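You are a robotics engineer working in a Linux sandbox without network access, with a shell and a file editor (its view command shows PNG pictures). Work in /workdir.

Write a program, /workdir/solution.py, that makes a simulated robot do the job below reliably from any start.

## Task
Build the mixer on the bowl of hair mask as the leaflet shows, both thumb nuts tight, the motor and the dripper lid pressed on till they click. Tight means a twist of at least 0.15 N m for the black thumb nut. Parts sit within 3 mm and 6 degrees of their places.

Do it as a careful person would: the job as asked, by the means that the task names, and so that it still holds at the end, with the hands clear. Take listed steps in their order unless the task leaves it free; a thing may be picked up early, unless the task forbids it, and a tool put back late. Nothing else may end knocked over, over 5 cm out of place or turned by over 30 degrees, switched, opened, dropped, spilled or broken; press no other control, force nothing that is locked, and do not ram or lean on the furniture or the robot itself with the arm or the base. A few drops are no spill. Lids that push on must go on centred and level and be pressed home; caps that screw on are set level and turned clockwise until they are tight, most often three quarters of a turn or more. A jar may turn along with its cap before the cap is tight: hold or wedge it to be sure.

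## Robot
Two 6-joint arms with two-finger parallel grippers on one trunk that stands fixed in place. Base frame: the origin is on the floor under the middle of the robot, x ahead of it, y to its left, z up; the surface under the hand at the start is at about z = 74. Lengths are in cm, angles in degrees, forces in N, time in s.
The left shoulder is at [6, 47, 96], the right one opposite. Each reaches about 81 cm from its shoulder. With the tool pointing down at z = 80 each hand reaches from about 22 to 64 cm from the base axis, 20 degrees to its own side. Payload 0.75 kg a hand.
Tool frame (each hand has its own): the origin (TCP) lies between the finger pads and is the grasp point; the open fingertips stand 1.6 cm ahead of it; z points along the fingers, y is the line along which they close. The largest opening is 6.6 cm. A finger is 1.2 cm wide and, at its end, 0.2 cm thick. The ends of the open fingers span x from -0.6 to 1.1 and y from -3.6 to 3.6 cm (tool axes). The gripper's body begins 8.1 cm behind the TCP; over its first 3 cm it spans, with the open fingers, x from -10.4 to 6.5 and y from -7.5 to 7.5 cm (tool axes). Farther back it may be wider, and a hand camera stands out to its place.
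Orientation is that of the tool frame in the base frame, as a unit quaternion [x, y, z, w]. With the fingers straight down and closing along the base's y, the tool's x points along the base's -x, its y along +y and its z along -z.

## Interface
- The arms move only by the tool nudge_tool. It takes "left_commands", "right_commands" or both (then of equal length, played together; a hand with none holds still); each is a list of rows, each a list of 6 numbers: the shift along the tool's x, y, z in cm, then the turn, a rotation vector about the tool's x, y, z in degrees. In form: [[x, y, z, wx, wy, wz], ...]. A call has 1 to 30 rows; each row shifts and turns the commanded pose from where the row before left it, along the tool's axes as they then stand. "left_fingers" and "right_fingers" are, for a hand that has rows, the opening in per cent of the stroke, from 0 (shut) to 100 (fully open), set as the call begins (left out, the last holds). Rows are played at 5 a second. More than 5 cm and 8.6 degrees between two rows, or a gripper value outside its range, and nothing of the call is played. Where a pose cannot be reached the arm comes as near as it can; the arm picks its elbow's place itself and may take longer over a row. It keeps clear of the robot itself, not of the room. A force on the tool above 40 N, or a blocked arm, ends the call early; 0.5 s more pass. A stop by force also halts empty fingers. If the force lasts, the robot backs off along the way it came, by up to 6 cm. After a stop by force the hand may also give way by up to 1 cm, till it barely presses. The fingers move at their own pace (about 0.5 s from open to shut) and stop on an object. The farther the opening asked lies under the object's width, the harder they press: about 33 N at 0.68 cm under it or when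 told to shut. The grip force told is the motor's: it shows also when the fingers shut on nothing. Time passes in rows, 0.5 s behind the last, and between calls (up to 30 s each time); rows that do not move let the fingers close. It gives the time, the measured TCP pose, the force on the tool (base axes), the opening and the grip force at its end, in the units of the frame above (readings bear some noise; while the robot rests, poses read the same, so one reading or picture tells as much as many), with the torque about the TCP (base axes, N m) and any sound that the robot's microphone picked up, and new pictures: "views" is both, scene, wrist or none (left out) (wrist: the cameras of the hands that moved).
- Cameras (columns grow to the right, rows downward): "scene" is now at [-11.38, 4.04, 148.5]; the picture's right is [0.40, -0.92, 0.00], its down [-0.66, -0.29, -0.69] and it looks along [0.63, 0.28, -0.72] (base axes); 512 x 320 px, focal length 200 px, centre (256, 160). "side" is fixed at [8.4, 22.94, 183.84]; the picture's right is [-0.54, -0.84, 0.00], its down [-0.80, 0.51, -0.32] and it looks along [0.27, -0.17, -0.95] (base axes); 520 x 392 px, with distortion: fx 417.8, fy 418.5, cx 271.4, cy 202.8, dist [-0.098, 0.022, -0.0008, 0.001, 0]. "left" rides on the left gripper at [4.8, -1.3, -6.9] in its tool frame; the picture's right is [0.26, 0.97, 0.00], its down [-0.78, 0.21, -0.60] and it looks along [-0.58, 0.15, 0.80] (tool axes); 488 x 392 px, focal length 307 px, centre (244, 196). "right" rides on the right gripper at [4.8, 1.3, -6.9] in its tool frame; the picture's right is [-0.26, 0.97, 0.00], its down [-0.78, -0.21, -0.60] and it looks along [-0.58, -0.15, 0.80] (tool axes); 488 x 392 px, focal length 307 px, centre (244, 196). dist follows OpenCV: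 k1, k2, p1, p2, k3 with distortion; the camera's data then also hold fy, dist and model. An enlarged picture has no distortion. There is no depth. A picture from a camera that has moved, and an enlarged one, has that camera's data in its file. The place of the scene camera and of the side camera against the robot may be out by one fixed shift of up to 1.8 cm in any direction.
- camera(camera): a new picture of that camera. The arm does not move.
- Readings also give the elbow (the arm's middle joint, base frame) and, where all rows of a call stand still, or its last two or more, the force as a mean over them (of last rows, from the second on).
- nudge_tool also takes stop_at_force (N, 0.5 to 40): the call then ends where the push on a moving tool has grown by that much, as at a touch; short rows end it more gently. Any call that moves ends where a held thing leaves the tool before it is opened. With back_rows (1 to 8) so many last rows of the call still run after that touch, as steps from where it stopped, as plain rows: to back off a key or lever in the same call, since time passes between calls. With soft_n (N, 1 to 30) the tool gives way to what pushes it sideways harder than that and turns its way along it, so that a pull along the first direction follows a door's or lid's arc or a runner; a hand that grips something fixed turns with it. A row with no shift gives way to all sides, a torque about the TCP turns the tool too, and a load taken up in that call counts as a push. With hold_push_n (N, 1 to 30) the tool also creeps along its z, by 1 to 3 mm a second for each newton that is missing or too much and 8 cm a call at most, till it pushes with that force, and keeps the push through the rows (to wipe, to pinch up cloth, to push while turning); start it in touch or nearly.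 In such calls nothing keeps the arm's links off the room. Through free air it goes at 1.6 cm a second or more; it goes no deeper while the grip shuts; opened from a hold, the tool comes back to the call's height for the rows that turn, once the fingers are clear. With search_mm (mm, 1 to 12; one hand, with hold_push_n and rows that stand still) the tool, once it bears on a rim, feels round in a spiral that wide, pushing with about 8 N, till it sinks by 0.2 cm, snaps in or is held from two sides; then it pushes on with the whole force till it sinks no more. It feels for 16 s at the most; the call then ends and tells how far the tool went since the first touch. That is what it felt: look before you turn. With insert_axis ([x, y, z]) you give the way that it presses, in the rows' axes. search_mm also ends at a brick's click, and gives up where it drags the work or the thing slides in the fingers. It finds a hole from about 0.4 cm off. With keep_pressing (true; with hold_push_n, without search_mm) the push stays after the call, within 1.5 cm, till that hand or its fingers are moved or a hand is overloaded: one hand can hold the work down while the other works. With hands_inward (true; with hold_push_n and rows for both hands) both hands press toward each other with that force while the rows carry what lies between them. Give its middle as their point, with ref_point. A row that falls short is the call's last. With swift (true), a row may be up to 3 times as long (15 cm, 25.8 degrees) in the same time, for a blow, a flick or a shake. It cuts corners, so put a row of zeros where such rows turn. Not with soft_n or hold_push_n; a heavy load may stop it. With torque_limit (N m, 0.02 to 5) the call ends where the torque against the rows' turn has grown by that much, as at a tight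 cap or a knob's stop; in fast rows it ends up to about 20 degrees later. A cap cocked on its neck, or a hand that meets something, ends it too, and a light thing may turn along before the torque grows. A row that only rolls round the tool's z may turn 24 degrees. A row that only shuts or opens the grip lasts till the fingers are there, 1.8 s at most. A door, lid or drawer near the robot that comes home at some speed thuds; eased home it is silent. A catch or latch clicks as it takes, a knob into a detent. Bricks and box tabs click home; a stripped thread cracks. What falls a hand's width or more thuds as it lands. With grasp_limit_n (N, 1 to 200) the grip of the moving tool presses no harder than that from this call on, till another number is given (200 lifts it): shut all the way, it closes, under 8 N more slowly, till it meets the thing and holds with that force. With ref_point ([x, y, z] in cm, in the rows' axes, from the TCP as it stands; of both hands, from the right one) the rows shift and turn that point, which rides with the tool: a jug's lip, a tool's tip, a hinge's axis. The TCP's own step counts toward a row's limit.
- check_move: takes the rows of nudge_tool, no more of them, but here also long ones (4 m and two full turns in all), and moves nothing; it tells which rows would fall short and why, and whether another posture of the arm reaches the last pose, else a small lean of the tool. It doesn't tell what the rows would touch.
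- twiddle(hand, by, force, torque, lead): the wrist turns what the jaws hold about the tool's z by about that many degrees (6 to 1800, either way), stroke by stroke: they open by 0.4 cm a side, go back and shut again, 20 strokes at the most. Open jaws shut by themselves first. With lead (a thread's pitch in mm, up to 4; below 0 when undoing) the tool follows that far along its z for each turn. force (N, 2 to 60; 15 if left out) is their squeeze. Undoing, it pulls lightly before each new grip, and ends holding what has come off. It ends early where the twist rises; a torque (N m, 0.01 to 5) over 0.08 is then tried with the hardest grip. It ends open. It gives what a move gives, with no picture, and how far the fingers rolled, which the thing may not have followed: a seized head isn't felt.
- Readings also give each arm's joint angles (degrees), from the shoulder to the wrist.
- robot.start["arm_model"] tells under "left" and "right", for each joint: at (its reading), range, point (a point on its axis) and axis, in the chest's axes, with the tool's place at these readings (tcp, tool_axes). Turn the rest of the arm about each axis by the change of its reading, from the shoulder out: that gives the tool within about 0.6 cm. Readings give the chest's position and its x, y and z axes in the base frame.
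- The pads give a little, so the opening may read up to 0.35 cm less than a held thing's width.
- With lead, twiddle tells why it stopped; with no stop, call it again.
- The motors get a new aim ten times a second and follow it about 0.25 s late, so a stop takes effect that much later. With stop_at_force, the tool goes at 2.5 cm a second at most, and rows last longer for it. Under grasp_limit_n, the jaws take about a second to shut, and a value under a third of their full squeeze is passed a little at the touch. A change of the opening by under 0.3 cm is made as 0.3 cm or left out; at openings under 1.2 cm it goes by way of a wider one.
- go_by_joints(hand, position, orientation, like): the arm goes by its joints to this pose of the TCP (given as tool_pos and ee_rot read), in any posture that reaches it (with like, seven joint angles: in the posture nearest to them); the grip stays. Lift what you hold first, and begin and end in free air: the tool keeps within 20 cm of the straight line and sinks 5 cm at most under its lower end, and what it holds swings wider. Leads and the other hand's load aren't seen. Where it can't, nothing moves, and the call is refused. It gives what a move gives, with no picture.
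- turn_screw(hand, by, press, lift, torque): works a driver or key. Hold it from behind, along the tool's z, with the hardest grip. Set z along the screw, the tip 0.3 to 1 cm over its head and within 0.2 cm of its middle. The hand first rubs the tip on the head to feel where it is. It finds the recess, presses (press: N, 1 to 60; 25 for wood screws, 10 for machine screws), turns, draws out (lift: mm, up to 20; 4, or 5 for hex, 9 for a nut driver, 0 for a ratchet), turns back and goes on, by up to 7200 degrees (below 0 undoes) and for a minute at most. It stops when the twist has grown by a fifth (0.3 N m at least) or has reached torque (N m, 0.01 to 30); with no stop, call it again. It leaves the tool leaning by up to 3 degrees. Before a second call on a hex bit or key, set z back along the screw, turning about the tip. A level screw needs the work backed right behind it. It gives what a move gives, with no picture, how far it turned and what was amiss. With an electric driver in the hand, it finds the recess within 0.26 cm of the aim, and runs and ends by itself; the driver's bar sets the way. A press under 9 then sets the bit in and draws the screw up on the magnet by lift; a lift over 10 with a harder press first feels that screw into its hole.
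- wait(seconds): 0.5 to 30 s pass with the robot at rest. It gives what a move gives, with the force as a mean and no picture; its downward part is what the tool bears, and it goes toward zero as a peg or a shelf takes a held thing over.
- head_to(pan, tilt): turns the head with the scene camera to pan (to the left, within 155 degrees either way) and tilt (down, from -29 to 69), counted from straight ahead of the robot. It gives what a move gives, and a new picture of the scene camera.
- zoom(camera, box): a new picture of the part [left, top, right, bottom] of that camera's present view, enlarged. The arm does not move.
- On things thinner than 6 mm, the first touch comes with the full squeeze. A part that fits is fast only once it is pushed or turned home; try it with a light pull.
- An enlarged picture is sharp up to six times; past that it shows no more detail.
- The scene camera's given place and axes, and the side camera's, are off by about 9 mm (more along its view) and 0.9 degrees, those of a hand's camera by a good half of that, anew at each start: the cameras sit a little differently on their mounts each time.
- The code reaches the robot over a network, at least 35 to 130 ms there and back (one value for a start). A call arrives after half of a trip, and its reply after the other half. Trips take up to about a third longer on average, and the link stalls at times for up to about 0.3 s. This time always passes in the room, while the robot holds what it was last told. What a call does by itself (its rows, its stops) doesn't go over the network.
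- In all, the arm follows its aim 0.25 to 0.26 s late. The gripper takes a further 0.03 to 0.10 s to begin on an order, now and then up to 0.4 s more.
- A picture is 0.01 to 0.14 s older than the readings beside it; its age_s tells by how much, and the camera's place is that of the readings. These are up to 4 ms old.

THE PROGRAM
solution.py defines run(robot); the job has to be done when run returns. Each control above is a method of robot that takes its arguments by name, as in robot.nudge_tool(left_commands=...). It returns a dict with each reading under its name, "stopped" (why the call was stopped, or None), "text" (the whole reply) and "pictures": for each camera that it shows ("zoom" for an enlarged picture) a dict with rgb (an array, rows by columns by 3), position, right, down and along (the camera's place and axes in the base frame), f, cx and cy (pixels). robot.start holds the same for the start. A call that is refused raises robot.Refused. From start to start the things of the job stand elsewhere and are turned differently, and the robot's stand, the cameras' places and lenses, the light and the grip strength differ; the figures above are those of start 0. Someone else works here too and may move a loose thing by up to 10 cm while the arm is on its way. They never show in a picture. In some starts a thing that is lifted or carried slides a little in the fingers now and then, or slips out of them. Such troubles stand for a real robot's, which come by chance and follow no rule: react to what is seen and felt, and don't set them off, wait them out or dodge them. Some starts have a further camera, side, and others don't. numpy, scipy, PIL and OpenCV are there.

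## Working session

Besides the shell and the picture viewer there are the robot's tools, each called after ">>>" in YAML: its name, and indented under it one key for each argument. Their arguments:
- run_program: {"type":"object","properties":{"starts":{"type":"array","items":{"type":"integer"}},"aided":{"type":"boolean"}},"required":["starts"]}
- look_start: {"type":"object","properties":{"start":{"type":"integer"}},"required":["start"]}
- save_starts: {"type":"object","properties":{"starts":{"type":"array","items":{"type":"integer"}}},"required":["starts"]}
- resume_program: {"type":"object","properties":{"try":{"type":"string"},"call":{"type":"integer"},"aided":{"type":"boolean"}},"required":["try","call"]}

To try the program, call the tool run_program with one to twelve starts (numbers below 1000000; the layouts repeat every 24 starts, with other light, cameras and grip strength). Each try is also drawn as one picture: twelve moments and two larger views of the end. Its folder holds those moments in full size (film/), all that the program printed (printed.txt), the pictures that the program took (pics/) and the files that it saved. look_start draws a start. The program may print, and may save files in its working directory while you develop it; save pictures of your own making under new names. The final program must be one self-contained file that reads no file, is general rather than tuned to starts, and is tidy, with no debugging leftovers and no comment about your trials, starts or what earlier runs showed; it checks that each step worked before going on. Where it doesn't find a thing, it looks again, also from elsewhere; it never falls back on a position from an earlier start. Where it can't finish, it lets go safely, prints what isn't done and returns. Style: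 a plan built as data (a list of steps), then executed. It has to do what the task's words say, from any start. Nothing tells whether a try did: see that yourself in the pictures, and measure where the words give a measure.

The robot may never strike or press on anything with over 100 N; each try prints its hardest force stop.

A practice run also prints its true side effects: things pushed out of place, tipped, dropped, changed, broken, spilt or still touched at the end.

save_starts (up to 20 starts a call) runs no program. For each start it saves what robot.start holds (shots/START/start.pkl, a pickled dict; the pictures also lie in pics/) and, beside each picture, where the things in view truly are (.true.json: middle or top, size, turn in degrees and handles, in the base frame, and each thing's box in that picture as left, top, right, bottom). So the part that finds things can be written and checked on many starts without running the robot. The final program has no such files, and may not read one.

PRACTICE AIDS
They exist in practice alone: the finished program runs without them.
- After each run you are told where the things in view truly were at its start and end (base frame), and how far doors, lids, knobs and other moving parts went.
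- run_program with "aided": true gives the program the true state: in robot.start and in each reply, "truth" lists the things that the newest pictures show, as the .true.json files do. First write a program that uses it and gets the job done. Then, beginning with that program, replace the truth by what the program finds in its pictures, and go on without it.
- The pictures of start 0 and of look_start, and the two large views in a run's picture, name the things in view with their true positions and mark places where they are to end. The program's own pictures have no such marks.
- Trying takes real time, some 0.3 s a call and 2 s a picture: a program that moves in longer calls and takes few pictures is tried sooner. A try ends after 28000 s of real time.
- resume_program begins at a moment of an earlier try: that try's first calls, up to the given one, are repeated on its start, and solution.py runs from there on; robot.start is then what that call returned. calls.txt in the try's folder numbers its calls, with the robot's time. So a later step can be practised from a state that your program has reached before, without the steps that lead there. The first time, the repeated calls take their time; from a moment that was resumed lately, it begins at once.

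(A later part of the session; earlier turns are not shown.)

```bash
cd /workdir && cat src/k_fit.py
```

```text
# ---------------------------------------------------------------- fitting a part

PROBES = np.vstack([ring(0.12, 4, 45), ring(0.22, 8), ring(0.34, 8, 22)])
STEP_DOWN = 0.45
PLAINLY = 0.3       # the score of a match that leaves no doubt
THREAD = 0.72       # how far above its seat a nut takes the thread
PITCH = 0.1
NUT_DEPTH = TIP + 0.6
NUT_GAP = 3.4
SWING = 156.0       # how far the hand rolls to either side in a stroke
SNUG = 0.12         # readings of the twist (N m), which hold some friction too
TIGHT = 0.25
WELL_TIGHT = 0.33
PLAY = 12.0         # how far the lid can turn either way on the bowl
DRAGGED = (-PLAY, -8.0)   # and where a tight nut leaves it


def seat_error(thing, seat):
    """How far a part is from a frame in the room: sideways, upward and in angle."""
    miss = inverse(seat) @ thing.frame
    return length(miss[:2, 3]), float(miss[2, 3]), max(tilt_of(miss), abs(yaw_of(miss)) * thing.kind.keyed)


def check_seat(bench, arm, thing, proud=0.0):
    """Makes sure that a part sits where it belongs, or at most so much higher."""
    def sits():
        aside, above, angle = seat_error(thing, thing.parent.frame @ thing.seat)
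        return aside < 0.5 and above < proud + 0.3 and angle < 6

    bench.look(arm, thing.parent, [other for other in bench.kin(thing.parent) if other is not thing])
    if (bench.look(arm, thing) or 0) < PLAINLY or not sits():
        bench.inspect(arm, thing, 2, PLAINLY)
        if not sits():
            raise Mishap(f"the {thing.kind.name} does not sit right")


class Descent:
    """The way of a held part down on to its seat."""

    def __init__(self, bench, arm, step, base, seat):
        self.bench, self.arm, self.step, self.base, self.seat = bench, arm, step, base, seat
        self.thing, self.aside = arm.load, np.zeros(2)

    def __enter__(self):
        self.bench.park(self.arm.mate)
        self.bench.travel(self.arm, self.arm.solve(self.tool(self.step.entry + 2)))
        return self

    def __exit__(self, *_):
        """A part that is still in the hand is drawn straight up and clear."""
        if self.arm.load and self.height < self.step.entry + 0.5:
            self.arm.glide(shift(z=self.step.entry + 1.2 - self.height) @ self.arm.frame, 0.2, free=False)

    def tool(self, height):
        place = self.base.frame @ self.seat @ shift(z=height)
        if self.step.guide:
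            shaft = self.bench.fitted[self.step.guide].frame
            top = carry(shaft, (0, 0, min(carry(inverse(shaft), place[:3, 3])[2], BEATER.shape.hull[:, 2].max())))
            place = shift(*(top - place[:3, 3])[:2] * np.clip((height - 0.6) / (self.step.entry - 1.2), 0, 1)) @ place
        return shift(*self.aside) @ place @ inverse(self.thing.local)

    @property
    def height(self):
        return seat_error(self.thing, self.base.frame @ self.seat)[1]

    def hover(self, height, within=0.04):
        self.arm.glide(self.tool(height))
        self.arm.settle(self.tool(height), self.thing.local[:3, 3], within)

    def line_up(self):
        bench, arm = self.bench, self.arm
        self.hover(self.step.entry + 2.0, 0.1)
        check_load(bench, arm)
        if bench.look(arm, self.base, bench.kin(self.base)) == 0:
            raise Lost(self.base)
        if np.isinf(strain(arm.solve(self.tool(0)))) or length(difference(self.tool(self.step.entry + 2.0), arm.frame)[:3]) > 2:
            raise Mishap(f"the {self.thing.kind.name} is not over its place")
        self.hover(self.step.entry + 0.3)

    def sink(self, height):
        """Goes down toward a height, and tells whether the way was free."""
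        stopped = self.arm.glide(self.tool(height), 0.15, free=False)
        return not stopped and self.height - height < (0.25 if self.arm.push > 5.5 else 0.8)

    def feel_down(self, end=0.0):
        """Lowers the part step by step. Where it is held up, lifts it a little and tries again a hair to the side."""
        probes, aim = list(PROBES), self.height
        while self.height > end + 0.15:
            aim = max(min(aim, self.height) - STEP_DOWN, min(end - 0.2, aim - 0.15))
            if not self.sink(aim):
                aim = self.height
                if aim < max(end + 0.28, self.step.slides):
                    break
                self.arm.glide(self.tool(aim + 0.3), 0.3, free=False)
                if not probes:
                    raise Mishap(f"the {self.thing.kind.name} does not go on")
                self.aside = probes.pop(0)
                self.arm.settle(self.tool(aim + 0.2), self.thing.local[:3, 3], 0.04, 2)

    def check_entered(self, play):
        """Makes sure that the part has found its way, and has not just given way in the fingers."""
        check_load(self.bench, self.arm)
        self.bench.look(self.arm, self.base, self.bench.kin(self.base))
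        aside, _, angle = seat_error(self.thing, self.base.frame @ self.seat)
        if aside > play or angle > 12:
            raise Mishap(f"the {self.thing.kind.name} has missed its place")

    def release(self):
        self.arm.glide(self.tool(self.height), 0.2, free=False)
        height = self.height
        let_go(self.arm, parent=self.base)
        self.thing.local = shift(z=-max(height, 0) * 0.7 - min(height, 0)) @ self.thing.local
        self.thing.loosen((0, 0, 0.4 * max(height, 0)), 0)
        self.arm.glide(self.arm.frame @ shift(z=-BACK), 0.4, free=False)


def lay(descent):
    descent.line_up()
    if descent.step.slides:
        descent.feel_down(descent.step.entry - 1.5)
        descent.check_entered(0.5)
    descent.feel_down()
    descent.sink(max(descent.height - 0.55, -0.25))
    descent.release()


def press_till_click(arm, tool, point, forces):
    """Presses down harder and harder, unless the fingers slip. Tells whether a click was heard."""
    def clicked():
        return "snap" in arm.heard or "click" in arm.heard

    for force in forces:
        if clicked() or arm.frame[2, 3] < tool[2, 3] - 0.6 or arm.press(tool, -UP, force, point):
            break
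    return clicked()


def snap_on(descent):
    arm, thing = descent.arm, descent.thing
    descent.line_up()
    arm.heard = ""
    descent.feel_down(0.12)
    thing.clicked = press_till_click(arm, descent.tool(0.1), thing.local[:3, 3], (10, 15, 19, 23, 26, 29))
    descent.release()


def press_home(bench, step):
    """Presses a part that has not clicked yet with the fingertips, from above."""
    thing = bench.fitted[step.base]
    if not thing.clicked:
        bench.inspect(bench.left, thing)
        gap, top = thing.kind.face
        holds = np.array([shift(0.34 + 0.5 * np.sign(pitch), 0, TIP + 0.3) @ turn(1, 180 + pitch) @ shift(z=-top) @ SPINS
                          for pitch in (0, 12, -12, 24, -24)])
        arm, hold, width = easiest(bench, thing, Grips(holds, np.full(5, gap - 2 * LEEWAY), np.array([0, 0.3, 0.3, 0.8, 0.8])))
        reach_for(bench, arm, thing, hold, width)
        arm.heard, tool = "", arm.frame @ shift(z=0.3)
        thing.clicked = press_till_click(arm, tool, (0, 0, TIP), (8, 20, 26, 30, 33, 36, 40, 45))
        arm.glide(tool @ shift(z=-BACK), 0.3, free=False)
        check_seat(bench, arm, thing)
        if not thing.clicked:
            raise Mishap(f"no click of the {thing.kind.name} was heard")


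def holds_nut(arm):
    return 1.6 < arm.gap < 2.5


def tighten(arm):
    """Bears down and turns on in small steps while the twist grows. Gives the greatest mean of two readings in a row."""
    last, twists = 0.0, [0.0]
    while arm.rolled < SWING + 8 and twists[-1] < WELL_TIGHT and (len(twists) < 7 or max(twists[-4:]) > max(twists[:-4]) + 0.03):
        onward = linkage(arm.mirror, arm.aim)[-1] @ shift(z=np.clip((11 - arm.push) / 35, -0.1, 0.2)) @ turn(2, 3)
        if arm.send([postures(arm.mirror, onward)], rest=4) or not holds_nut(arm):
            break
        twists.append((last + arm.twist) / 2)
        last = arm.twist
    return max(twists)


def over_nut(arm, nut, height):
    """The posture in which the hand takes a nut on its stud, rolled back for a stroke."""
    joints = arm.solve(nut.parent.frame @ nut.seat @ shift(z=height + NUT_DEPTH) @ turn(1, 180))
    return np.r_[joints[:5], -arm.mirror * SWING]


def stroke(arm, tool, height, snug=False):
    """Turns a nut as far as the wrist goes, or till it resists. Gives its new height and the twist."""
    arm.press(tool, -UP, 7, PAD)
    twist = tighten(arm) if snug else 0.0
    for _ in range(12):
        if twist < SNUG and holds_nut(arm) and arm.rolled < SWING - 5:
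            stopped = arm.roll(SWING - arm.rolled, 24 if height > 0.3 else 7, torque_limit=0.1)
            twist = tighten(arm) if holds_nut(arm) and (stopped or arm.twist > SNUG) else 0.0
    return max(height - PITCH * (arm.rolled + SWING) / 360, 0), twist


def leave_nut(arm, nut, lid, height):
    """Eases off and opens the fingers. They stay round the nut, with their tips clear of the cover."""
    nut.attach(lid, nut.seat @ shift(z=height), doubt((0.02, 0.02, 0.2), 1.0))
    lid.loosen((0.08, 0.08, 0.01), (0.1, 0.1, 2.5))
    arm.send([arm.lead(arm.joints)], 0.5, 2, gap=NUT_GAP)
    sunk = arm.tool_at(over_nut(arm, nut, height))[2, 3] - arm.frame[2, 3]
    if sunk > 0.1:
        arm.glide(shift(z=sunk + 0.1) @ arm.frame, 0.3, free=False)


def start_nut(descent):
    """Sets a nut on its stud and gives it a first turn. From then on it must not be lifted: the lid would come along."""
    arm, nut = descent.arm, descent.thing
    descent.seat = descent.seat @ turn(2, SWING + arm.rolled)
    arm.roll(-SWING - arm.rolled)
    descent.line_up()
    descent.sink(THREAD - 0.1)
    descent.check_entered(0.25)
    tool, arm.load = descent.tool(THREAD), None
    nut.attach(descent.base, inverse(descent.base.frame) @ nut.frame, doubt(0.1, 2.0))
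    height, _ = stroke(arm, tool, THREAD)
    leave_nut(arm, nut, descent.base, height)
    nut.loosen((0.1, 0.1, 0.2), 2.0)
    withdraw(arm, NUT_GAP)


def tighten_nut(bench, step):
    """Runs a nut down its stud stroke by stroke, and turns it tight."""
    nut, lid, twist, enough = bench.fitted[step.base], bench.fitted["lid"], 0.0, TIGHT
    arm = min(bench.arms, key=lambda arm: strain(over_nut(arm, nut, BACK)))
    bench.park(arm.mate)
    bench.travel(arm, over_nut(arm, nut, BACK), NUT_GAP)
    bench.look(arm, lid, bench.all(COVER))
    if not bench.look(arm, nut):
        bench.inspect(arm, nut)
        bench.travel(arm, over_nut(arm, nut, BACK), NUT_GAP)
    height = float(np.clip((nut.local - nut.seat)[2, 3], 0, THREAD))
    arm.glide(arm.tool_at(over_nut(arm, nut, height)), 0.3)
    for _ in range(14):
        tool = arm.tool_at(over_nut(arm, nut, height))
        arm.settle(tool, PAD, 0.08, 2)
        arm.fingers(0)
        if not holds_nut(arm):
            break
        height, twist = stroke(arm, tool, height, twist >= SNUG or height < 0.1)
        held = holds_nut(arm)
        leave_nut(arm, nut, lid, height)
        if twist >= enough or not held:
            break
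        enough = max(enough - 0.015 * (twist >= SNUG), 0.2)
        arm.roll(-SWING - arm.rolled)
        bench.look(arm, nut, bench.all(COVER))
    withdraw(arm, NUT_GAP)
    nut.loosen((0.02, 0.02, 0.3), 0.1)
    lid.loosen((0.1, 0.1, 0.01), (0.1, 0.1, 3))
    check_seat(bench, arm, nut)
    bench.dragged = True
    if twist < enough:
        raise Mishap("the thumb nut does not get tight")


def centre_bowl(lid, likely):
    """The bowl is hard to see under its lid; takes it to be centred there, and turned within a likely range."""
    bowl, belief, askew = lid.parent, lid.belief, yaw_of(inverse(lid.seat) @ lid.local)
    slip = turn(2, np.clip(askew, *likely) - askew) @ shift(*-lid.local[:2, 3])
    bowl.local, lid.local = bowl.local @ inverse(slip), slip @ lid.local
    under, centring = np.zeros((Belief.SIZE, 6)), np.eye(Belief.SIZE)
    under[lid.slot], under[bowl.slot] = np.eye(6), -np.linalg.solve(bowl.own_motion(lid.centre), lid.own_motion(lid.centre))
    centring[:, lid.slot] -= under * (1, 1, 0, 0, 0, 0)
    belief.cov = centring @ belief.cov @ centring.T + under @ doubt((0.1, 0.1, 0), (0, 0, 3)) @ under.T


def lid_askew(bench, likely):
    """How far the lid is turned on the bowl. The bowl's own turn shows in the beaters' hubs, through the glass."""
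    bowl, lid, arm, seen = bench.bowl, bench.fitted["lid"], bench.left, 0
    bench.inspect(arm, bench.fitted["cover"])
    centre_bowl(lid, likely)
    for _ in bench.tour(arm, carry(bowl.frame, 3 * UP), 26, 4, 22):
        bench.look(arm, lid, [bench.fitted["cover"]])
        view = bench.snap(arm, bench.all(BEATER))
        for beater in bench.all(BEATER):
            lean = turn_between(UP, carry(lid.local @ inverse(lid.seat) @ beater.seat, 8 * UP) - carry(beater.seat, 1.5 * UP))
            upright = shift(*beater.seat[:3, 3]) @ turn(2, yaw_of(beater.local))
            beater.attach(bowl, nudged(upright, np.r_[0, 0, 0, lean], carry(upright, 1.5 * UP)), doubt(0.02, (2, 2, 30)))
            seen += bool(bench.measure(arm.camera, view, beater, 0.28))
        if seen >= 2:
            break
    return yaw_of(inverse(lid.seat) @ lid.local)


def square_lid(bench, step):
    """Tightening drags the lid round on the bowl; takes what stands on it and turns it back."""
    lid, handle = bench.fitted["lid"], bench.fitted[step.base]
    for attempt in range(4):
        likely, bench.dragged = DRAGGED if bench.dragged else (-PLAY, PLAY), False
        askew = lid_askew(bench, likely)
        if abs(askew) < (2.5 if handle.kind is COVER and attempt < 2 else 4):
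            return
        if attempt < 3:
            arm, hold, width = easiest(bench, handle, grips_of(handle.kind))
            reach_for(bench, arm, handle, hold, width)
            arm.fingers(0)
            goal = nudged(arm.frame, np.r_[0, 0, 0, 0, 0, -askew], lid.frame[:3, 3])
            arm.glide(goal, 0.1, free=False)
            arm.glide(goal)
            withdraw(arm, opening(width))
            lid.attach(bench.bowl, lid.seat, doubt((0.15, 0.15, 0.05), (0.3, 0.3, 3.0)))
    raise Mishap("the lid stays askew")
```

```bash
cd /workdir && cat src/c_parts.py src/e_belief.py; cat tools/seg.sh tools/mis.sh tools/res.sh
```

```text
# ---------------------------------------------------------------- the parts and the hand


@dataclass(eq=False)
class Kind:
    """A sort of part. Its z axis points up once it is fitted."""

    name: str
    shape: Shape
    bands: tuple = ()        # (radius, low, high) of the round stretches that the fingers may take, the best first
    handle: tuple = (0, 0)   # where the axis of those stretches lies
    period: float = 0.0      # the turn after which it looks the same; 0 for a plain turned part
    keyed: bool = False      # it has to be fitted at a given turn
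    stands: bool = True      # it may be set down upright on the way
    heft: float = 0.0        # how much it matters to hold it near its middle
    finest: float = 70.0     # pixels to the centimetre, beyond which its facets show
    rests: tuple = (0,)      # the tilts at which it may lie
    face: tuple = ()         # the gap of the fingertips and the height at which they press it home
    lift: float = 3.0        # how far it has to go straight up when it is taken
    slender: bool = False    # it needs a long bite, and its tip in sight while it is fitted


def toothed(count, root, tip, height, colour):
    tooth = [(root, -0.12, 0), (tip, -0.051, 0), (tip, 0.051, 0), (root, 0.12, 0)]
    outline = np.vstack([carry(turn(2, 360 * k / count), tooth)[:, :2] for k in range(count)])
    wheel = Lathe([(0.3, 0, 1), (tip, 0, 0), (tip, height, 0), (0.3, height, 0)], colour, outline=0)
    return wheel, Trace(outline, height, facing=1), Trace(outline, 0, facing=-1)


def post(x, y, foot, wide, shoulder, slim, top, colour, chamfer=0.1):
    return Lathe([(0, foot, 0), (wide, foot, 0.5), (wide, shoulder, 0.5), (slim, shoulder, 0.5), (slim, top - chamfer, 0.4),
                  (slim - chamfer, top, 1), (0, top, 0)], colour, shift(x, y))


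SHAFTS = ((2.2, 0.0), (-2.2, 0.0))
STUDS = ((5.5, 0.4), (-5.5, 0.4))
DRIVE = (1.2, 3.72)
SPOUT = (0.0, -5.5)
WIRE = ((0.63, 0, 0.44), (1.93, 0, 0.82), (1.93, 0, 4.55), (0.3, 0, 5.98))

BOWL = Kind("bowl", Shape(
    Lathe([(0, 0, 0), (6.3, 0, 0.5), (7.8, 8.0, 1), (7.8, 8.6, 1), (7.8, 8.8, 0.2), (7.4, 8.8, 0.2), (6.4, 1.5, 0), (0, 1.5, 0)],
          "glass", outline=0),
    Lathe([(0, 1.5, 0), (6.4, 1.5, 0), (6.54, 2.13, 1), (0, 2.13, 0)], "mask", outline=0),
    *[Lathe([(0, 2.13, 0), (0.3, 2.13, 1), (0.3, 3.52, 2), (0.14, 3.72, 3), (0, 3.72, 0)], "steel", shift(x, y), 2)
      for x, y in SHAFTS]),
    period=180, keyed=True)
BEATER = Kind("beater", Shape(
    Lathe([(0, 0, 0), (0.63, 0, 1), (0.63, 2.55, 0.5), (0.3, 3.03, 0.3), (0.3, 10.27, 1), (0.17, 10.4, 2), (0, 10.4, 0)],
          "steel"),
    *[rod(carry(turn(2, a), p), carry(turn(2, a), q), 0.095, "steel", 0.5)
      for a in (0, 90, 180, 270) for p, q in zip(WIRE, WIRE[1:])]),
    bands=((0.3, 6.4, 10.3),), period=90, stands=False, heft=0.05, rests=(0, 90, 101))
LID = Kind("lid", Shape(
    Lathe([(0, -1.27, 0), (7.3, -1.27, 0), (7.3, -0.45, 0), (8, -0.45, 0.5), (8, 0, 1), (0, 0, 0)], "cream"),
    *[Bore(x, y, 0, [(0.88, 0, 2), (0.79, 0.1, 2)]) for x, y in SHAFTS], Bore(*SPOUT, 0, [(0.82, 0, 2), (0.73, 0.1, 2)]),
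    *[post(x, y, 0, 0.6, 2.83, 0.3, 4.13, "cream") for x, y in STUDS], post(*DRIVE, 0, 0.8, 0.9, 0.4, 3.24, "cream")),
    bands=((0.4, 0.9, 3.14),), handle=DRIVE, period=360, keyed=True)
BUSH = Kind("bush", Shape(
    Lathe([(0.323, 0, 0.5), (0.637, 0, 0.5), (0.757, 0.12, 0.5), (0.757, 0.49, 0.5), (1.1, 0.49, 1), (1.1, 1.4, 1),
           (0.323, 1.4, 1)], "grey")),
    bands=((1.1, 0.49, 1.4),), rests=(0, 49, 90, 180))
ORANGE = Kind("orange gear", Shape(
    *toothed(28, 2.02, 2.33, 0.7, "orange"),
    Lathe([(0.323, 0.7, 0), (0.9, 0.7, 1), (0.9, 1.6, 2), (0.323, 1.6, 2)], "orange", outline=2)),
    bands=((0.9, 0.7, 1.6), (2.33, 0, 0.7)), period=360 / 28, rests=(0, 24, 148, 180))
BLUE = Kind("blue gear", Shape(
    *toothed(20, 1.42, 1.73, 0.7, "blue"),
    Lathe([(0.423, 0.7, 0), (0.8, 0.7, 0.5), (0.8, 2.6, 1), (0.423, 2.6, 1)], "blue")),
    bands=((0.8, 0.7, 2.6), (1.73, 0, 0.7)), period=360 / 20, rests=(0, 26, 112, 180))
COVER = Kind("cover", Shape(
    prism([(s * x, y) for s in (1, -1) for x, y in ((4.61, -3.0), (6.62, -1.21), (6.62, 2.39), (2.8, 6.42))], 0, 3.26, "green"),
    Lathe([(2.25, 3.26, 0.5), (2.585, 3.26, 0.5), (2.585, 4.8, 1), (2.25, 4.8, 1)], "green", shift(*DRIVE)),
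    circle(*DRIVE, 3.26, 0.96), *[circle(x, y, 3.26, 0.36, 2) for x, y in STUDS]),
    bands=((2.585, 3.26, 4.8),), handle=DRIVE, period=360, keyed=True)
NUT = Kind("thumb nut", Shape(
    Lathe([(0.328, 0.1, 0.5), (0.44, 0, 0.5), (0.717, 0, 1), (0.717, 0.706, 0.5), (0.98, 0.706, 0.3), (1.08, 0.81, 0.7),
           (1.08, 2.0, 1), (0.328, 2.0, 1)], "black")),
    bands=((1.09, 0.81, 2.0), (0.717, 0, 0.7)), finest=50, rests=(0, 90, 180))
MOTOR = Kind("motor", Shape(
    Lathe([(0, 0.8, 0), (1.09, 0.8, 0), (1.09, 0, 0.7), (2.045, 0, 0.5), (2.2, 0.155, 0.7), (2.2, 6.21, 0), (0, 6.21, 0)],
          "cream"),
    Lathe([(0, 6.21, 0), (2.2, 6.21, 1), (2.2, 7.4, 1), (0, 7.4, 0)], "green"),
    Lathe([(0, 7.4, 0), (2.2, 7.4, 0), (2.2, 8.78, 0.3), (1.774, 9.4, 0.5), (0, 9.4, 0)], "cream"),
    Lathe([(0, 9.4, 0), (1.084, 9.4, 1), (1.084, 9.7, 0.7), (0, 9.8, 0)], "green")),
    bands=((2.2, 0.2, 8.75),), heft=0.25, rests=(0, 90, 180), face=(3.2, 9.4))
DRIPPER = Kind("dripper", Shape(
    Lathe([(0.29, 0, 1), (0.545, 0, 0.5), (0.693, 0.15, 0.5), (0.693, 1.2, 0.7), (1.09, 1.2, 1), (1.9, 3.0, 0.5), (1.9, 6.2, 1),
           (1.6, 6.2, 1), (1.6, 3.1, 0), (0.29, 1.3, 0)], "yellow")),
    bands=((1.9, 3.0, 6.2), (0.693, 0.15, 1.2)), stands=False, heft=0.05, rests=(0, 66, 90, 180))
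CAP = Kind("dripper lid", Shape(
    Lathe([(0.282, 0, 1), (1.46, 0, 1), (1.55, 0.12, 0), (1.55, 0.5, 0), (2.0, 0.5, 1), (2.0, 1.5, 1), (0.485, 1.5, 1.5),
           (0.282, 1.3, 1.5)], "white")),
    bands=((2.0, 0.5, 1.5),), rests=(0, 24, 180), face=(2.2, 1.5))
PIN = Kind("drip pin", Shape(
    Lathe([(0, 0, 0), (0.08, 0, 0.5), (0.25, 0.55, 0), (0.25, 5.52, 0), (0, 5.52, 0)], "steel"),
    Lathe([(0, 5.52, 0), (0.75, 5.52, 1), (0.75, 7.04, 0.7), (0.6, 7.2, 0.7), (0, 7.2, 0)], "red")),
    bands=((0.75, 5.52, 7.05), (0.25, 1.2, 5.5)), stands=False, rests=(0, 86), lift=6.5, slender=True)
PLANK = box((-13.5, 13.5), (-15.5, 15.5), (0, 0.8), "wood")
PEG_BOARD = Kind("board with pegs", Shape(
    PLANK, *[rod((x, -11, 0.8), (x, -11, 2.8), 0.28, "wood", 6) for x in (2, 9.5)]),
    period=360, keyed=True)
HOLDER_BOARD = Kind("board with holders", Shape(
    PLANK, box((-10.6, -7.4), (9.4, 12.6), (0.8, 2.2), "wood", 3), box((4.9, 7.1), (9.9, 12.1), (0.8, 6.6), "wood", 3)),
    period=360, keyed=True)
LEAFLET = Kind("leaflet", Shape(
    *[Block([(x, y, z) for y in (-21, 21) for x, z in ((0, 0), (13.5, 26.5), (back, 0))], "white", weight)
      for back, weight in ((0.3, 1), (13.5, 0))]),
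    period=90, keyed=True)
BOARDS = (HOLDER_BOARD, PEG_BOARD)
PIN_IN_HOLDER = shift(6, 11, 1.1)
STEADY = (*BOARDS, LEAFLET, BOWL)   # these stand flat on the table
STOCK = (*BOARDS, LEAFLET, BOWL, LID, COVER, MOTOR, DRIPPER, ORANGE, ORANGE, BLUE, PIN, CAP, NUT, NUT, BUSH, BUSH, BEATER, BEATER)

TIP = 1.64
PAD = np.array([0.3, 0.0, 0.7])
STROKE = 6.6
FINGER = ((TIP, -0.155, 0.837, 0.0, 0.156), (-3.0, -1.83, 1.75, 0.47, 2.21),   # sections: z, then from and to in x and in y
          (-4.4, -2.3, 2.1, 0.6, 3.1), (-8.1, -2.0, 2.6, 0.6, 3.4))
PALM = (((-2.3, 2.7), (-7.5, 7.5), (-10.6, -8.1)), ((2.7, 6.5), (-2.6, 2.6), (-9.6, -6.5)),
        ((-10.4, -2.3), (-2.4, 2.4), (-14.5, -9.0)), ((-3.2, 3.2), (-3.6, 3.6), (-22.0, -10.6)))


def finger_blocks(gap, sections, grown=0.0):
    return [Block([(x, side * (gap / 2 + y), z + grown) for z, x0, x1, y0, y1 in sections
                   for x in (x0 - grown, x1 + grown) for y in (y0, y1 + grown)], "black") for side in (1, -1)]


@cache
def hand_shape(gap):
    """The hand with its fingers at a gap, a little larger than life."""
    return Shape(*finger_blocks(gap, FINGER[:2], 0.04), *finger_blocks(gap, FINGER[1:], 0.1),
                 *[box(*sides, "black") for sides in PALM])


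@cache
def fingertips(gap):
    """The front parts of the fingers, with only the edges that are really there."""
    blocks = finger_blocks(gap, FINGER[:2])
    for block in blocks:
        real = block.ends[:, :, 2].max(1) > 0
        block.ends, block.faces = block.ends[real], block.faces[real]
    return Shape(*blocks)


def fill(low, high, radius):
    """Middles of a row of balls that just fills a stretch."""
    inner = max(high - low - 2 * radius, 0)
    return (low + high) / 2 + np.linspace(-inner / 2, inner / 2, int(np.ceil(inner / (1.5 * radius))) + 1)


@cache
def hand_balls(gap):
    """Rows of x, y, z and radius that fill the hand."""
    balls, z = [], TIP - 0.1
    while z > -8:
        x0, x1, y0, y1 = (np.interp(-z, [-row[0] for row in FINGER], [row[k] for row in FINGER]) for k in range(1, 5))
        radius = (y1 - y0) / 2
        balls += [(x, side * (gap / 2 + y0 + radius), z, radius) for x in fill(x0, x1, radius) for side in (1, -1)]
        z -= 1.6 * radius
    for sides in PALM:
        radius = min(high - low for low, high in sides) / 2
        balls += [(*middle, 1.1 * radius) for middle in product(*[fill(low, high, radius) for low, high in sides])]
    return np.array(balls)


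# ---------------------------------------------------------------- what is known, and how well


def doubt(position, angle, axes=np.eye(3)):
    """Covariance of a frame that is good to so many cm and degrees along the given axes."""
    both = np.kron(np.eye(2), axes)
    return both @ np.diag(np.r_[np.broadcast_to(position, 3), np.broadcast_to(angle, 3)] ** 2.0) @ both.T


class Belief:
    """One Kalman filter over the arms' errors, the cameras' mounts and the places of all things."""

    SIZE = 6 * (len(STOCK) + 7)

    def __init__(self):
        self.nodes, self.cov = [], np.zeros((self.SIZE, self.SIZE))

    def enrol(self, node):
        self.nodes.append(node)
        return slice(6 * len(self.nodes) - 6, 6 * len(self.nodes))

    def reset(self, node, spread):
        self.cov[node.slot] = self.cov[:, node.slot] = 0
        self.cov[node.slot, node.slot] = spread

    def state(self):
        return self.cov.copy(), [dict(vars(node)) for node in self.nodes]

    def go_back(self, state):
        """Returns to a state. The robot must have rested since."""
        self.cov = state[0]
        for node, figures in zip(self.nodes, state[1]):
            vars(node).update(figures)

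    @contextmanager
    def trial(self):
        """Whatever is taken in within this block is forgotten afterwards."""
        before = self.state()
        yield
        self.go_back(before)

    def absorb(self, slopes, before, step, after):
        """Takes in that slopes @ state, known to within before, turned out to be step to within after."""
        gain = self.cov @ slopes.T @ np.linalg.inv(before)
        for node, change in zip(self.nodes, (gain @ step).reshape(-1, 6)):
            node.correct(change)
        self.cov -= gain @ (before - after) @ gain.T
        self.cov = (self.cov + self.cov.T) / 2


class Node:
    """An uncertain frame that rides on its parent, or stands in the room."""

    def __init__(self, belief, parent, local, spread):
        self.belief, self.slot = belief, belief.enrol(self)
        self.attach(parent, local, spread)

    def attach(self, parent, local, spread):
        self.parent, self.local = parent, local
        self.belief.reset(self, spread)

    @property
    def frame(self):
        return self.local if self.parent is None else self.parent.frame @ self.local

    def loosen(self, position, angle):
        """Allows for an unseen movement; the figures are along the room's axes."""
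        self.belief.cov[self.slot, self.slot] += doubt(position, angle, self.frame[:3, :3].T)

    def correct(self, change):
        self.local = self.local @ make_frame(rotation_of(change[3:]), change[:3])

    def own_motion(self, pivot):
        frame = self.frame
        axes = frame[:3, :3]
        return np.block([[axes, np.radians(cross(axes.T, pivot - frame[:3, 3])).T], [np.zeros((3, 3)), axes]])

    def motion(self, pivot):
        """How the body point at pivot shifts and turns with each figure of the belief."""
        slopes = np.zeros((6, Belief.SIZE)) if self.parent is None else self.parent.motion(pivot)
        slopes[:, self.slot] = self.own_motion(pivot)
        return slopes


class Thing(Node):
    """A part, a board or the leaflet. While it is missing, it stays an obstacle where it was last seen."""

    def __init__(self, belief, kind):
        super().__init__(belief, None, shift(), doubt(1.0, 1.0))
        self.kind, self.missing, self.false_places, self.leads, self.failed_grips = kind, True, [], [], []
        self.seat, self.clicked, self.tries = None, False, 0

    def put(self, frame, camera, position, angle):
        """Sets it where a camera saw it on a known level, so that it shares that camera's error."""
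        self.attach(None, frame, np.zeros((6, 6)))
        ray, slopes, cov = self.centre - camera.frame[:3, 3], camera.motion(self.centre), self.belief.cov
        slopes[:3] -= np.outer(ray / ray[2], slopes[2])
        slopes[3:5] = 0
        slopes = np.linalg.solve(self.own_motion(self.centre), slopes)
        shared = slopes @ cov
        cov[self.slot], cov[:, self.slot], cov[self.slot, self.slot] = shared, shared.T, shared @ slopes.T
        self.loosen(position, angle)
        self.missing = False

    def stir(self, position, angle):
        """Allows for the ways in which it may have moved: between the pads or along its carrier, but never as far as its twin."""
        if isinstance(self.parent, Arm):
            back = inverse(self.local)
            lever = np.block([[np.eye(3), np.radians(cross(np.eye(3), -carry(back, PAD))).T], [np.zeros((3, 3)), np.eye(3)]])
            spread = doubt(position * np.array([1, 0.4, 1]), angle * np.array([0.6, 1, 0.6]), back[:3, :3])
            self.belief.cov[self.slot, self.slot] += lever @ spread @ lever.T
        elif self.parent is None:
            self.loosen(position * np.array([1, 1, 0.15]), angle * np.array([0.05, 0.05, 1]))
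        else:
            play = 1.0 if self.kind is LID else 0.3
            lean = 0.6 * angle if self.kind is DRIPPER and angle > 4 else 0.1 * min(angle, 4.0)
            self.loosen(min(position, 0.3) * np.array([play, play, 0.2]), (lean, lean, 0.5 * min(angle, 4.0)))
            if STOCK.count(self.kind) > 1:
                position, angle = min(position, 0.3), min(angle, 4.0)
            self.parent.stir(*(position, angle) if self.parent.parent or position > 0.5 else (0.1 * position, 0.03 * angle))

    @property
    def out_of_pads(self):
        """Whether it counts as held, though the fingers would not touch it."""
        if not isinstance(self.parent, Arm):
            return False
        pads = PAD + np.outer((0.5, -0.5), (0, self.parent.gap, 0))
        return self.kind.shape.distance(carry(inverse(self.local), pads)).max() > 0.9

    @property
    def root(self):
        return self.parent.root if isinstance(self.parent, Thing) else self

    @property
    def body(self):
        return self.kind.shape, self.frame

    @property
    def screen(self):
        """The body as it hides others; a board must not hide the foot of what stands on it."""
        return self.kind.shape, shift(z=-0.6 * (self.kind in BOARDS)) @ self.frame

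    @property
    def centre(self):
        return carry(self.frame, self.kind.shape.centre)


#!/bin/bash
# seg.sh run start from to
grep -v -e "m fingers" -e "stops so far" /workdir/runs/$1_start$2/log.txt | awk -v a=$3 -v b=$4 '$1>=a && $1<=b' | cut -c1-${W:-170}
#!/bin/bash
for d in /workdir/runs/$1_start*; do echo "== ${d##*_}: $(grep CHECKPOINT $d/log.txt | tail -1 | cut -c1-90)"; grep -e MISHAP -e Traceback $d/log.txt | sed 's/MISHAP //; s/is not where it was thought to be/LOST/; s/ the / /g' | awk '{n=$1; $1=""; if($0==p){c++} else {if(p)printf "%s%s%s;", pn, p, (c>1?" x"c:""); p=$0; pn=n; c=1}} END{printf "%s%s%s\n", pn, p, (c>1?" x"c:"")}' | cut -c1-${W:-900}; done
#!/bin/bash
# res.sh checkpoint [upto]
cat > /workdir/solution.py <<F
import sys; sys.path.insert(0,'/workdir')
from harness import *
def run(robot): resume(robot,'$1',${2:-None})
F
```

```bash
cd /workdir && cat tools/replay.py; cat /tmp/t5.py; ls runs/054_start101 | head -30; cat harness.py | head -150
```

```text
"""Offline helpers: recorded pictures of a run by call number."""
import sys,os; sys.path.insert(0,'/workdir'); os.chdir('/tmp')
from harness import *
import harness
from PIL import Image
harness.log=lambda *a: print(*a)
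def pictures(run):
    calls=[int(l.split()[0]) for l in open('/workdir/runs/%s/calls.txt'%run) if l.split()[-1]=='zoom']
    files=sorted(glob.glob('/workdir/runs/%s/pics/*_zoom.png'%run),key=lambda f:int(os.path.basename(f).split('_')[0]))
    return dict(zip(calls[::-1],files[::-1]))
def picture(f): return dict(json.load(open(f[:-3]+'json')),rgb=np.array(Image.open(f).convert('RGB')))
def feed(b,run,calls):
    P=pictures(run); q=list(calls)
    def snap(arm,things=(),most=5.0):
        p=picture(P[q.pop(0)]); arm.note_picture(p); return View(p,arm.camera.frame)
    b.snap=snap; b.tour=lambda arm,point,d,count,e=90: iter(range(count))
import sys; sys.path.insert(0,'/workdir/tools')
from replay import *
import re
harness.log=lambda *a: None
for s in (49,56,40,76,53,78,81,82,83,84,86,87):
    run='053_start%d'%s; L=open('/workdir/runs/%s/log.txt'%run).read().split('\n')
    a=[int(l.split()[0]) for l in L if 'STEP lid square on' in l][0]
    asks=[l for l in L if 'ASKEW' in l]; e=int(asks[0].split()[0])
    b=restore('/workdir/runs/%s/ck/thumb nut 1 still tight.pkl'%run)
    P=pictures(run); calls=sorted(c for c in P if a<c<=e)
    feed(b,run,calls)
    old=b.tour; b.tour=lambda arm,point,d,count,e=90: iter(range(count if e==90 else (len(calls)-1)//2))
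    try: r=core.lid_askew(b,DRAGGED)
    except Exception as x: r=np.nan; print(repr(x))
    y=[float(v) for v in re.findall(r"', (-?[\d.]+)\)",asks[0])]
    print(s,'now %.1f'%r,'was',asks[0].split()[2],'true',wrap(y[1]-y[0],180), 'sd %.1f'%np.sqrt(b.belief.cov[b.fitted['lid'].slot,b.fitted['lid'].slot][5,5]))
calls.txt
ck
film
film.png
log.txt
m
pics
printed.txt
solution.py
"""Development wrappers: logging, overlays, checkpoints."""
import sys,os,time,pickle,io,json,glob
sys.path.insert(0,'/workdir')
import core
from core import *
np.set_printoptions(precision=2,suppress=True,linewidth=200)
KINDS={k.name:k for k in vars(core).values() if isinstance(k,Kind)}
TRUE={'mixer bowl':BOWL,'bowl lid':LID,'wire beater':BEATER,'grey bush':BUSH,'orange gear':ORANGE,'blue gear':BLUE,'gear cover':COVER,'black thumb nut':NUT,'cordless motor':MOTOR,'oil dripper':DRIPPER,'dripper lid':CAP,'red drip pin':PIN}
class S: n=0; robot=None; out=None; truth=[]; pic=0; save="runs" in os.getcwd(); t0=time.time()
def log(*a):
    if S.out is None: S.out=open('log.txt','w')
    print("%4d"%S.n,*a,file=S.out,flush=True)
S.seen={}
import traceback
core.print=lambda *a: (log('MISHAP',*a),print(*a),isinstance(sys.exc_info()[1],(ValueError,LookupError)) and (log(traceback.format_exc()),print(traceback.format_exc())))
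S.nuts=None
def watch(truth):
    lid=[t for t in truth if t['name']=='bowl lid']; nuts=[t for t in truth if t['name']=='black thumb nut' and 87.4<t['centre'][2]<87.75]
    if lid and nuts:
        now=[round(float(wrap(t['yaw']-lid[0]['yaw']))) for t in nuts]
        if S.nuts is None or len(now)!=len(S.nuts) or max(abs(wrap(a-b)) for a,b in zip(now,S.nuts))>1.5: log('    nuts on lid',now); S.nuts=now
    for t in truth:
        if t['name'] in ('cordless motor','mixer bowl','oil dripper','dripper lid','red drip pin','gear cover','bowl lid','blue gear'):
            o=S.seen.get(t['name'])
            if o is None or length(np.subtract(o['centre'],t['centre']))>0.25 or abs(wrap(o['yaw']-t['yaw']))>4:
                if o is not None and o['centre'][2]<79 and t['centre'][2]<79: log('  moved',t['name'],o['centre'],o['yaw'],'->',t['centre'],t['yaw'])
                S.seen[t['name']]=t
class Spy:
    def __init__(s,robot): s.r=robot; s.start=robot.start; s.Refused=robot.Refused; S.robot=s
    def __getattr__(s,name):
        def f(**k):
            S.n+=1
            try: r=getattr(s.r,name)(**k)
            except s.Refused as e: log('REFUSED',name,str(e)[:200]); raise
            if r.get('truth'): S.truth=r['truth']+(S.truth if k.get('camera')=='scene' and name=='zoom' else []); watch(r['truth'])
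            extra=[l for l in r['text'].split('\n') if l and not l.startswith(('left_','right_','left joints','right joints','time_s','chest','head pan','zoom','scene','picture','stops so far','taken'))]
            if r['stopped'] or (extra and name not in('zoom',)): log('   !',name,r['stopped'] or '',[e[:220] for e in extra if e!=r['stopped']])
            return r
        return f
def overlay(view,shape,frames,name):
    out=[view.outline(shape,T,500)[1] for T in frames]; px=np.vstack(out)
    if not len(px): return
    lo,hi=np.maximum(px.min(0)-25,0).astype(int),np.minimum(px.max(0)+25,view.size).astype(int)
    k=400/max(hi-lo); im=cv2.resize(view.rgb[lo[1]:hi[1],lo[0]:hi[0]],None,fx=k,fy=k,interpolation=cv2.INTER_CUBIC)
    im=(255*(im/255.)**0.75).astype(np.uint8)
    for P,c in zip(out,[(255,0,255),(0,255,255)]):
        for p in P[::1 if c[0] else 3]:
            x,y=(p-lo+0.5)*k-0.5; cv2.circle(im,(int(x*8),int(y*8)),7,c,-1,cv2.LINE_AA,3)
    os.makedirs('m',exist_ok=True); cv2.imwrite('m/%04d_%s.jpg'%(S.n,name.replace(' ','')),im[::-1,::-1,::-1])
def true_of(thing):
    c=[t for t in S.truth if TRUE.get(t['name']) is thing.kind]
    return min(c,key=lambda t:length(thing.centre-t['centre'])) if c else None
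def wrap_(owner,name,after=None,before=None):
    old=getattr(owner,name)
    def new(*a,**k):
        if before: before(*a,**k)
        r=old(*a,**k)
        if after: after(r,*a,**k)
        return r
    setattr(owner,name,new)
def on_match(fit,bench,view,kind,frame,unsure):
    d=difference(fit.frame,frame,kind.shape.centre)
    S.last='%s score %.2f seen %d step %s chi %.0f'%(kind.name,fit.score,fit.seen,d,d@np.linalg.solve(unsure,d))
    if kind.name=='fingers': log('  m',S.last)
    elif S.save: overlay(view,kind.shape,[fit.frame,frame],kind.name)
def on_measure(r,bench,camera,view,thing,*a):
    if r is None: return
    t=true_of(thing)
    log('  m' if r else '  m FAIL',getattr(camera.parent,'side','head')[0],S.last,*(['true',thing.centre-t['centre'],'tilt %.1f/%d'%(tilt_of(thing.frame),t['tilt'])] if t else []))
wrap_(Bench,'match',on_match); wrap_(Bench,'measure',on_measure)
wrap_(Bench,'route',lambda r,b,arm,goal,gap=None: log(' travel',arm.side,goal.round(),'short %.1f'%r[1]))
wrap_(Arm,'settle',lambda r,arm,goal,point=(0,0,0),*a,**k: log('  settle',difference(arm.frame,goal,point)))
wrap_(Arm,'fingers',lambda r,arm,gap,**k: log('  fingers',arm.side,gap,'->',arm.gap,arm.reply[arm.side+'_grip_force']))
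wrap_(core.Descent,'sink',lambda r,d,h: log('  sink to %.2f at %.2f'%(h,d.height),'aside',d.aside,'off',difference(d.arm.frame,d.tool(d.height),d.thing.local[:3,3]),'F',d.arm.reply[d.arm.side+'_force'],'gap',d.arm.gap))
def pitch(hold): return round(float(np.degrees(np.arctan2(-hold[0,2],-hold[2,2]))))
wrap_(core,'pick',before=lambda b,arm,thing,hold,width,lift: log('PICK',arm.side,thing.kind.name,'pitch',pitch(hold),'w',width,'at',thing.centre))
wrap_(core,'stage',before=lambda b,arm,frame: log('STAGE',arm.side,frame[:3,3]))
wrap_(core,'hand_over',before=lambda b,arm,o: log('PASS',arm.side,[pitch(h) for h,w in o]))
wrap_(core.Descent,'line_up',before=lambda d: log('FIT',d.arm.side,d.step.name,'pitch',pitch(d.arm.load.local)))
wrap_(core,'put_down',before=lambda b,arm: log('PUT DOWN',arm.side))
wrap_(core,'follow_bowl',lambda r,b,v: log('FOLLOW BOWL',r,b.bowl.centre,'%.0f'%yaw_of(b.bowl.frame)))
wrap_(core,'search',before=lambda b,t: log('SEARCH',t.kind.name))
wrap_(core,'check_seat',lambda r,b,arm,t,*a: log('SEAT',t.kind.name,np.array(seat_error(t,t.parent.frame@t.seat))))
def on_look_for(r,b,camera,things,found):
    for thing in things:
        t=true_of(thing); sc=np.array([s.score for s in found if s.kind is thing.kind][:3])
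        if thing.missing and len(things)>1 and camera is not b.head and not (sc>0.2).any(): continue
        log('  spot',thing.kind.name,*(['MISSING'] if thing.missing else [thing.centre,'tilt %d'%tilt_of(thing.frame)]+(['true',thing.centre-t['centre'],t['tilt']] if t else [])),sc)
wrap_(core,'look_for',on_look_for)
wrap_(core,'identify',lambda r,b,arm,t: log('IDENT',t.kind.name,t.centre,'tilt %d'%tilt_of(t.frame),*(['true',t.centre-true_of(t)['centre'],true_of(t)['tilt']] if true_of(t) else [])))
def yaws(): return [(t['name'],t['yaw']) for t in S.truth if t['name'] in('mixer bowl','bowl lid')]
wrap_(core,'lid_askew',lambda r,b,*a: log('ASKEW %.1f bowl %.1f lid %.1f'%(r,yaw_of(b.bowl.frame),yaw_of(b.fitted['lid'].frame)),yaws()))
wrap_(core,'hook_nearer',before=lambda b,t: log('HOOK',t.kind.name,t.centre))
wrap_(core,'slide_way',lambda r,*a: log('SLIDE',r[:3,3]))
wrap_(core,'fetch_nearer',before=lambda b,t: log('FETCH NEARER',t.kind.name))
wrap_(core,'seat_error',lambda r,t,seat: log('  nut off',np.array(r)) if t.kind is NUT and t.parent in t.belief.nodes[:6] and r[1]<1 else 0)
def hook(step):
    act=step.action
    def action(b,s):
        log('STEP',s.name); act(b,s); b.done.add(s.name); checkpoint(b,s.name)
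    step.action=action
for _s in PLAN: hook(_s)
def resume(robot,path,upto=None):
    robot=Spy(robot); b=restore('/workdir/runs/'+path+'.pkl'); log('undone',execute(b,PLAN[:upto])); return b
os.makedirs('m',exist_ok=True) if S.save else 0
class P(pickle.Pickler):
    def persistent_id(s,o):
        if isinstance(o,Kind): return o.name
        if isinstance(o,Spy): return 'robot'
class U(pickle.Unpickler):
    def persistent_load(s,i): return S.robot if i=='robot' else KINDS[i]
def checkpoint(bench,tag):
    os.makedirs('ck',exist_ok=True)
    for a in bench.arms: a.reply={k:v for k,v in a.reply.items() if k!='pictures'}
    with open('ck/%s.pkl'%tag,'wb') as f: P(f).dump((bench,S.n))
    log('CHECKPOINT',tag,'call',S.n,'real %.0f cpu %.0f'%(time.time()-S.t0,time.process_time()),'robot',bench.left.reply['time_s'])
def restore(path):
    bench,S.n=U(open(path,'rb')).load(); vars(bench).setdefault('dragged','nut' in path.split('/')[-1])
    for a in bench.arms: a.droop=a.droop*(int(path.split('runs/')[1][:3])>44)
    return bench
def true_things(start):
    T={}
    for f in glob.glob('/workdir/shots/%d/pics/*.true.json'%start):
        for t in json.load(open(f))['things']: T[(t['name'],tuple(t['centre']))]=t
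    return list(T.values())
def _before_follow(arm,path,*a,**k): S.f0=(arm.joints.copy(),arm.aim.copy(),arm.droop.copy())
def _after_follow(r,arm,path,pace=1.0,rest=1,free=True,**k):
    with open('servo.jsonl','a') as f: f.write(json.dumps(dict(n=S.n,side=arm.side,q0=S.f0[0].tolist(),a0=S.f0[1].tolist(),droop=S.f0[2].tolist(),path=np.array(path).tolist(),aim=arm.aim.tolist(),q=arm.joints.tolist(),free=free,pace=pace,rest=rest,load=arm.load.kind.name if arm.load else None,t=arm.reply['time_s'],stop=bool(r)))+'\n')
def rejoin(b,run,n):
    """Arms' state as it was after call n of a run."""
    S.n=n
    for a in b.arms: a.note(S.robot.start)
    for l in open('/workdir/runs/%s/servo.jsonl'%run):
        d=json.loads(l)
        if d['n']<=n:
            a=b.left if d['side']=='left' else b.right; a.aim=np.array(d['aim']); a.droop=np.array(d['droop'])
def tr(*names): return [(t['name'][-5:],t['centre'],t['yaw'],t['tilt']) for t in S.truth if t['name'] in names and t['centre'][2]>78]
wrap_(Arm,'roll',lambda r,arm,d,*a,**k: log('  roll %.0f at %.0f T %.2f F %.0f'%(d,arm.rolled,arm.twist,arm.push),*tr('bowl lid','black thumb nut')) if d>0 else 0)
wrap_(Arm,'press',lambda r,arm,goal,way,force,*a,**k: log('  press',force,'F',arm.reply[arm.side+'_force'],'at',difference(arm.frame,goal)))
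_t=core.tighten
def _tighten(arm):
    old=arm.play
    def play(*a,**k): r=old(*a,**k); log('   tighten at %.0f T %.2f F %.0f'%(arm.rolled,arm.twist,arm.push),*tr('bowl lid')); return r
    arm.play=play
    try: return _t(arm)
    finally: del arm.play
core.tighten=_tighten
def _nm(r,ways,arm):
    if r[0]!='fit' and abs(pitch(ways.thing.local))<ways.step.slant:
        sp=turn(2,np.arange(0,360,360 if ways.thing.kind.keyed else 5)); h=(ways.thing.local@sp)[None]
```

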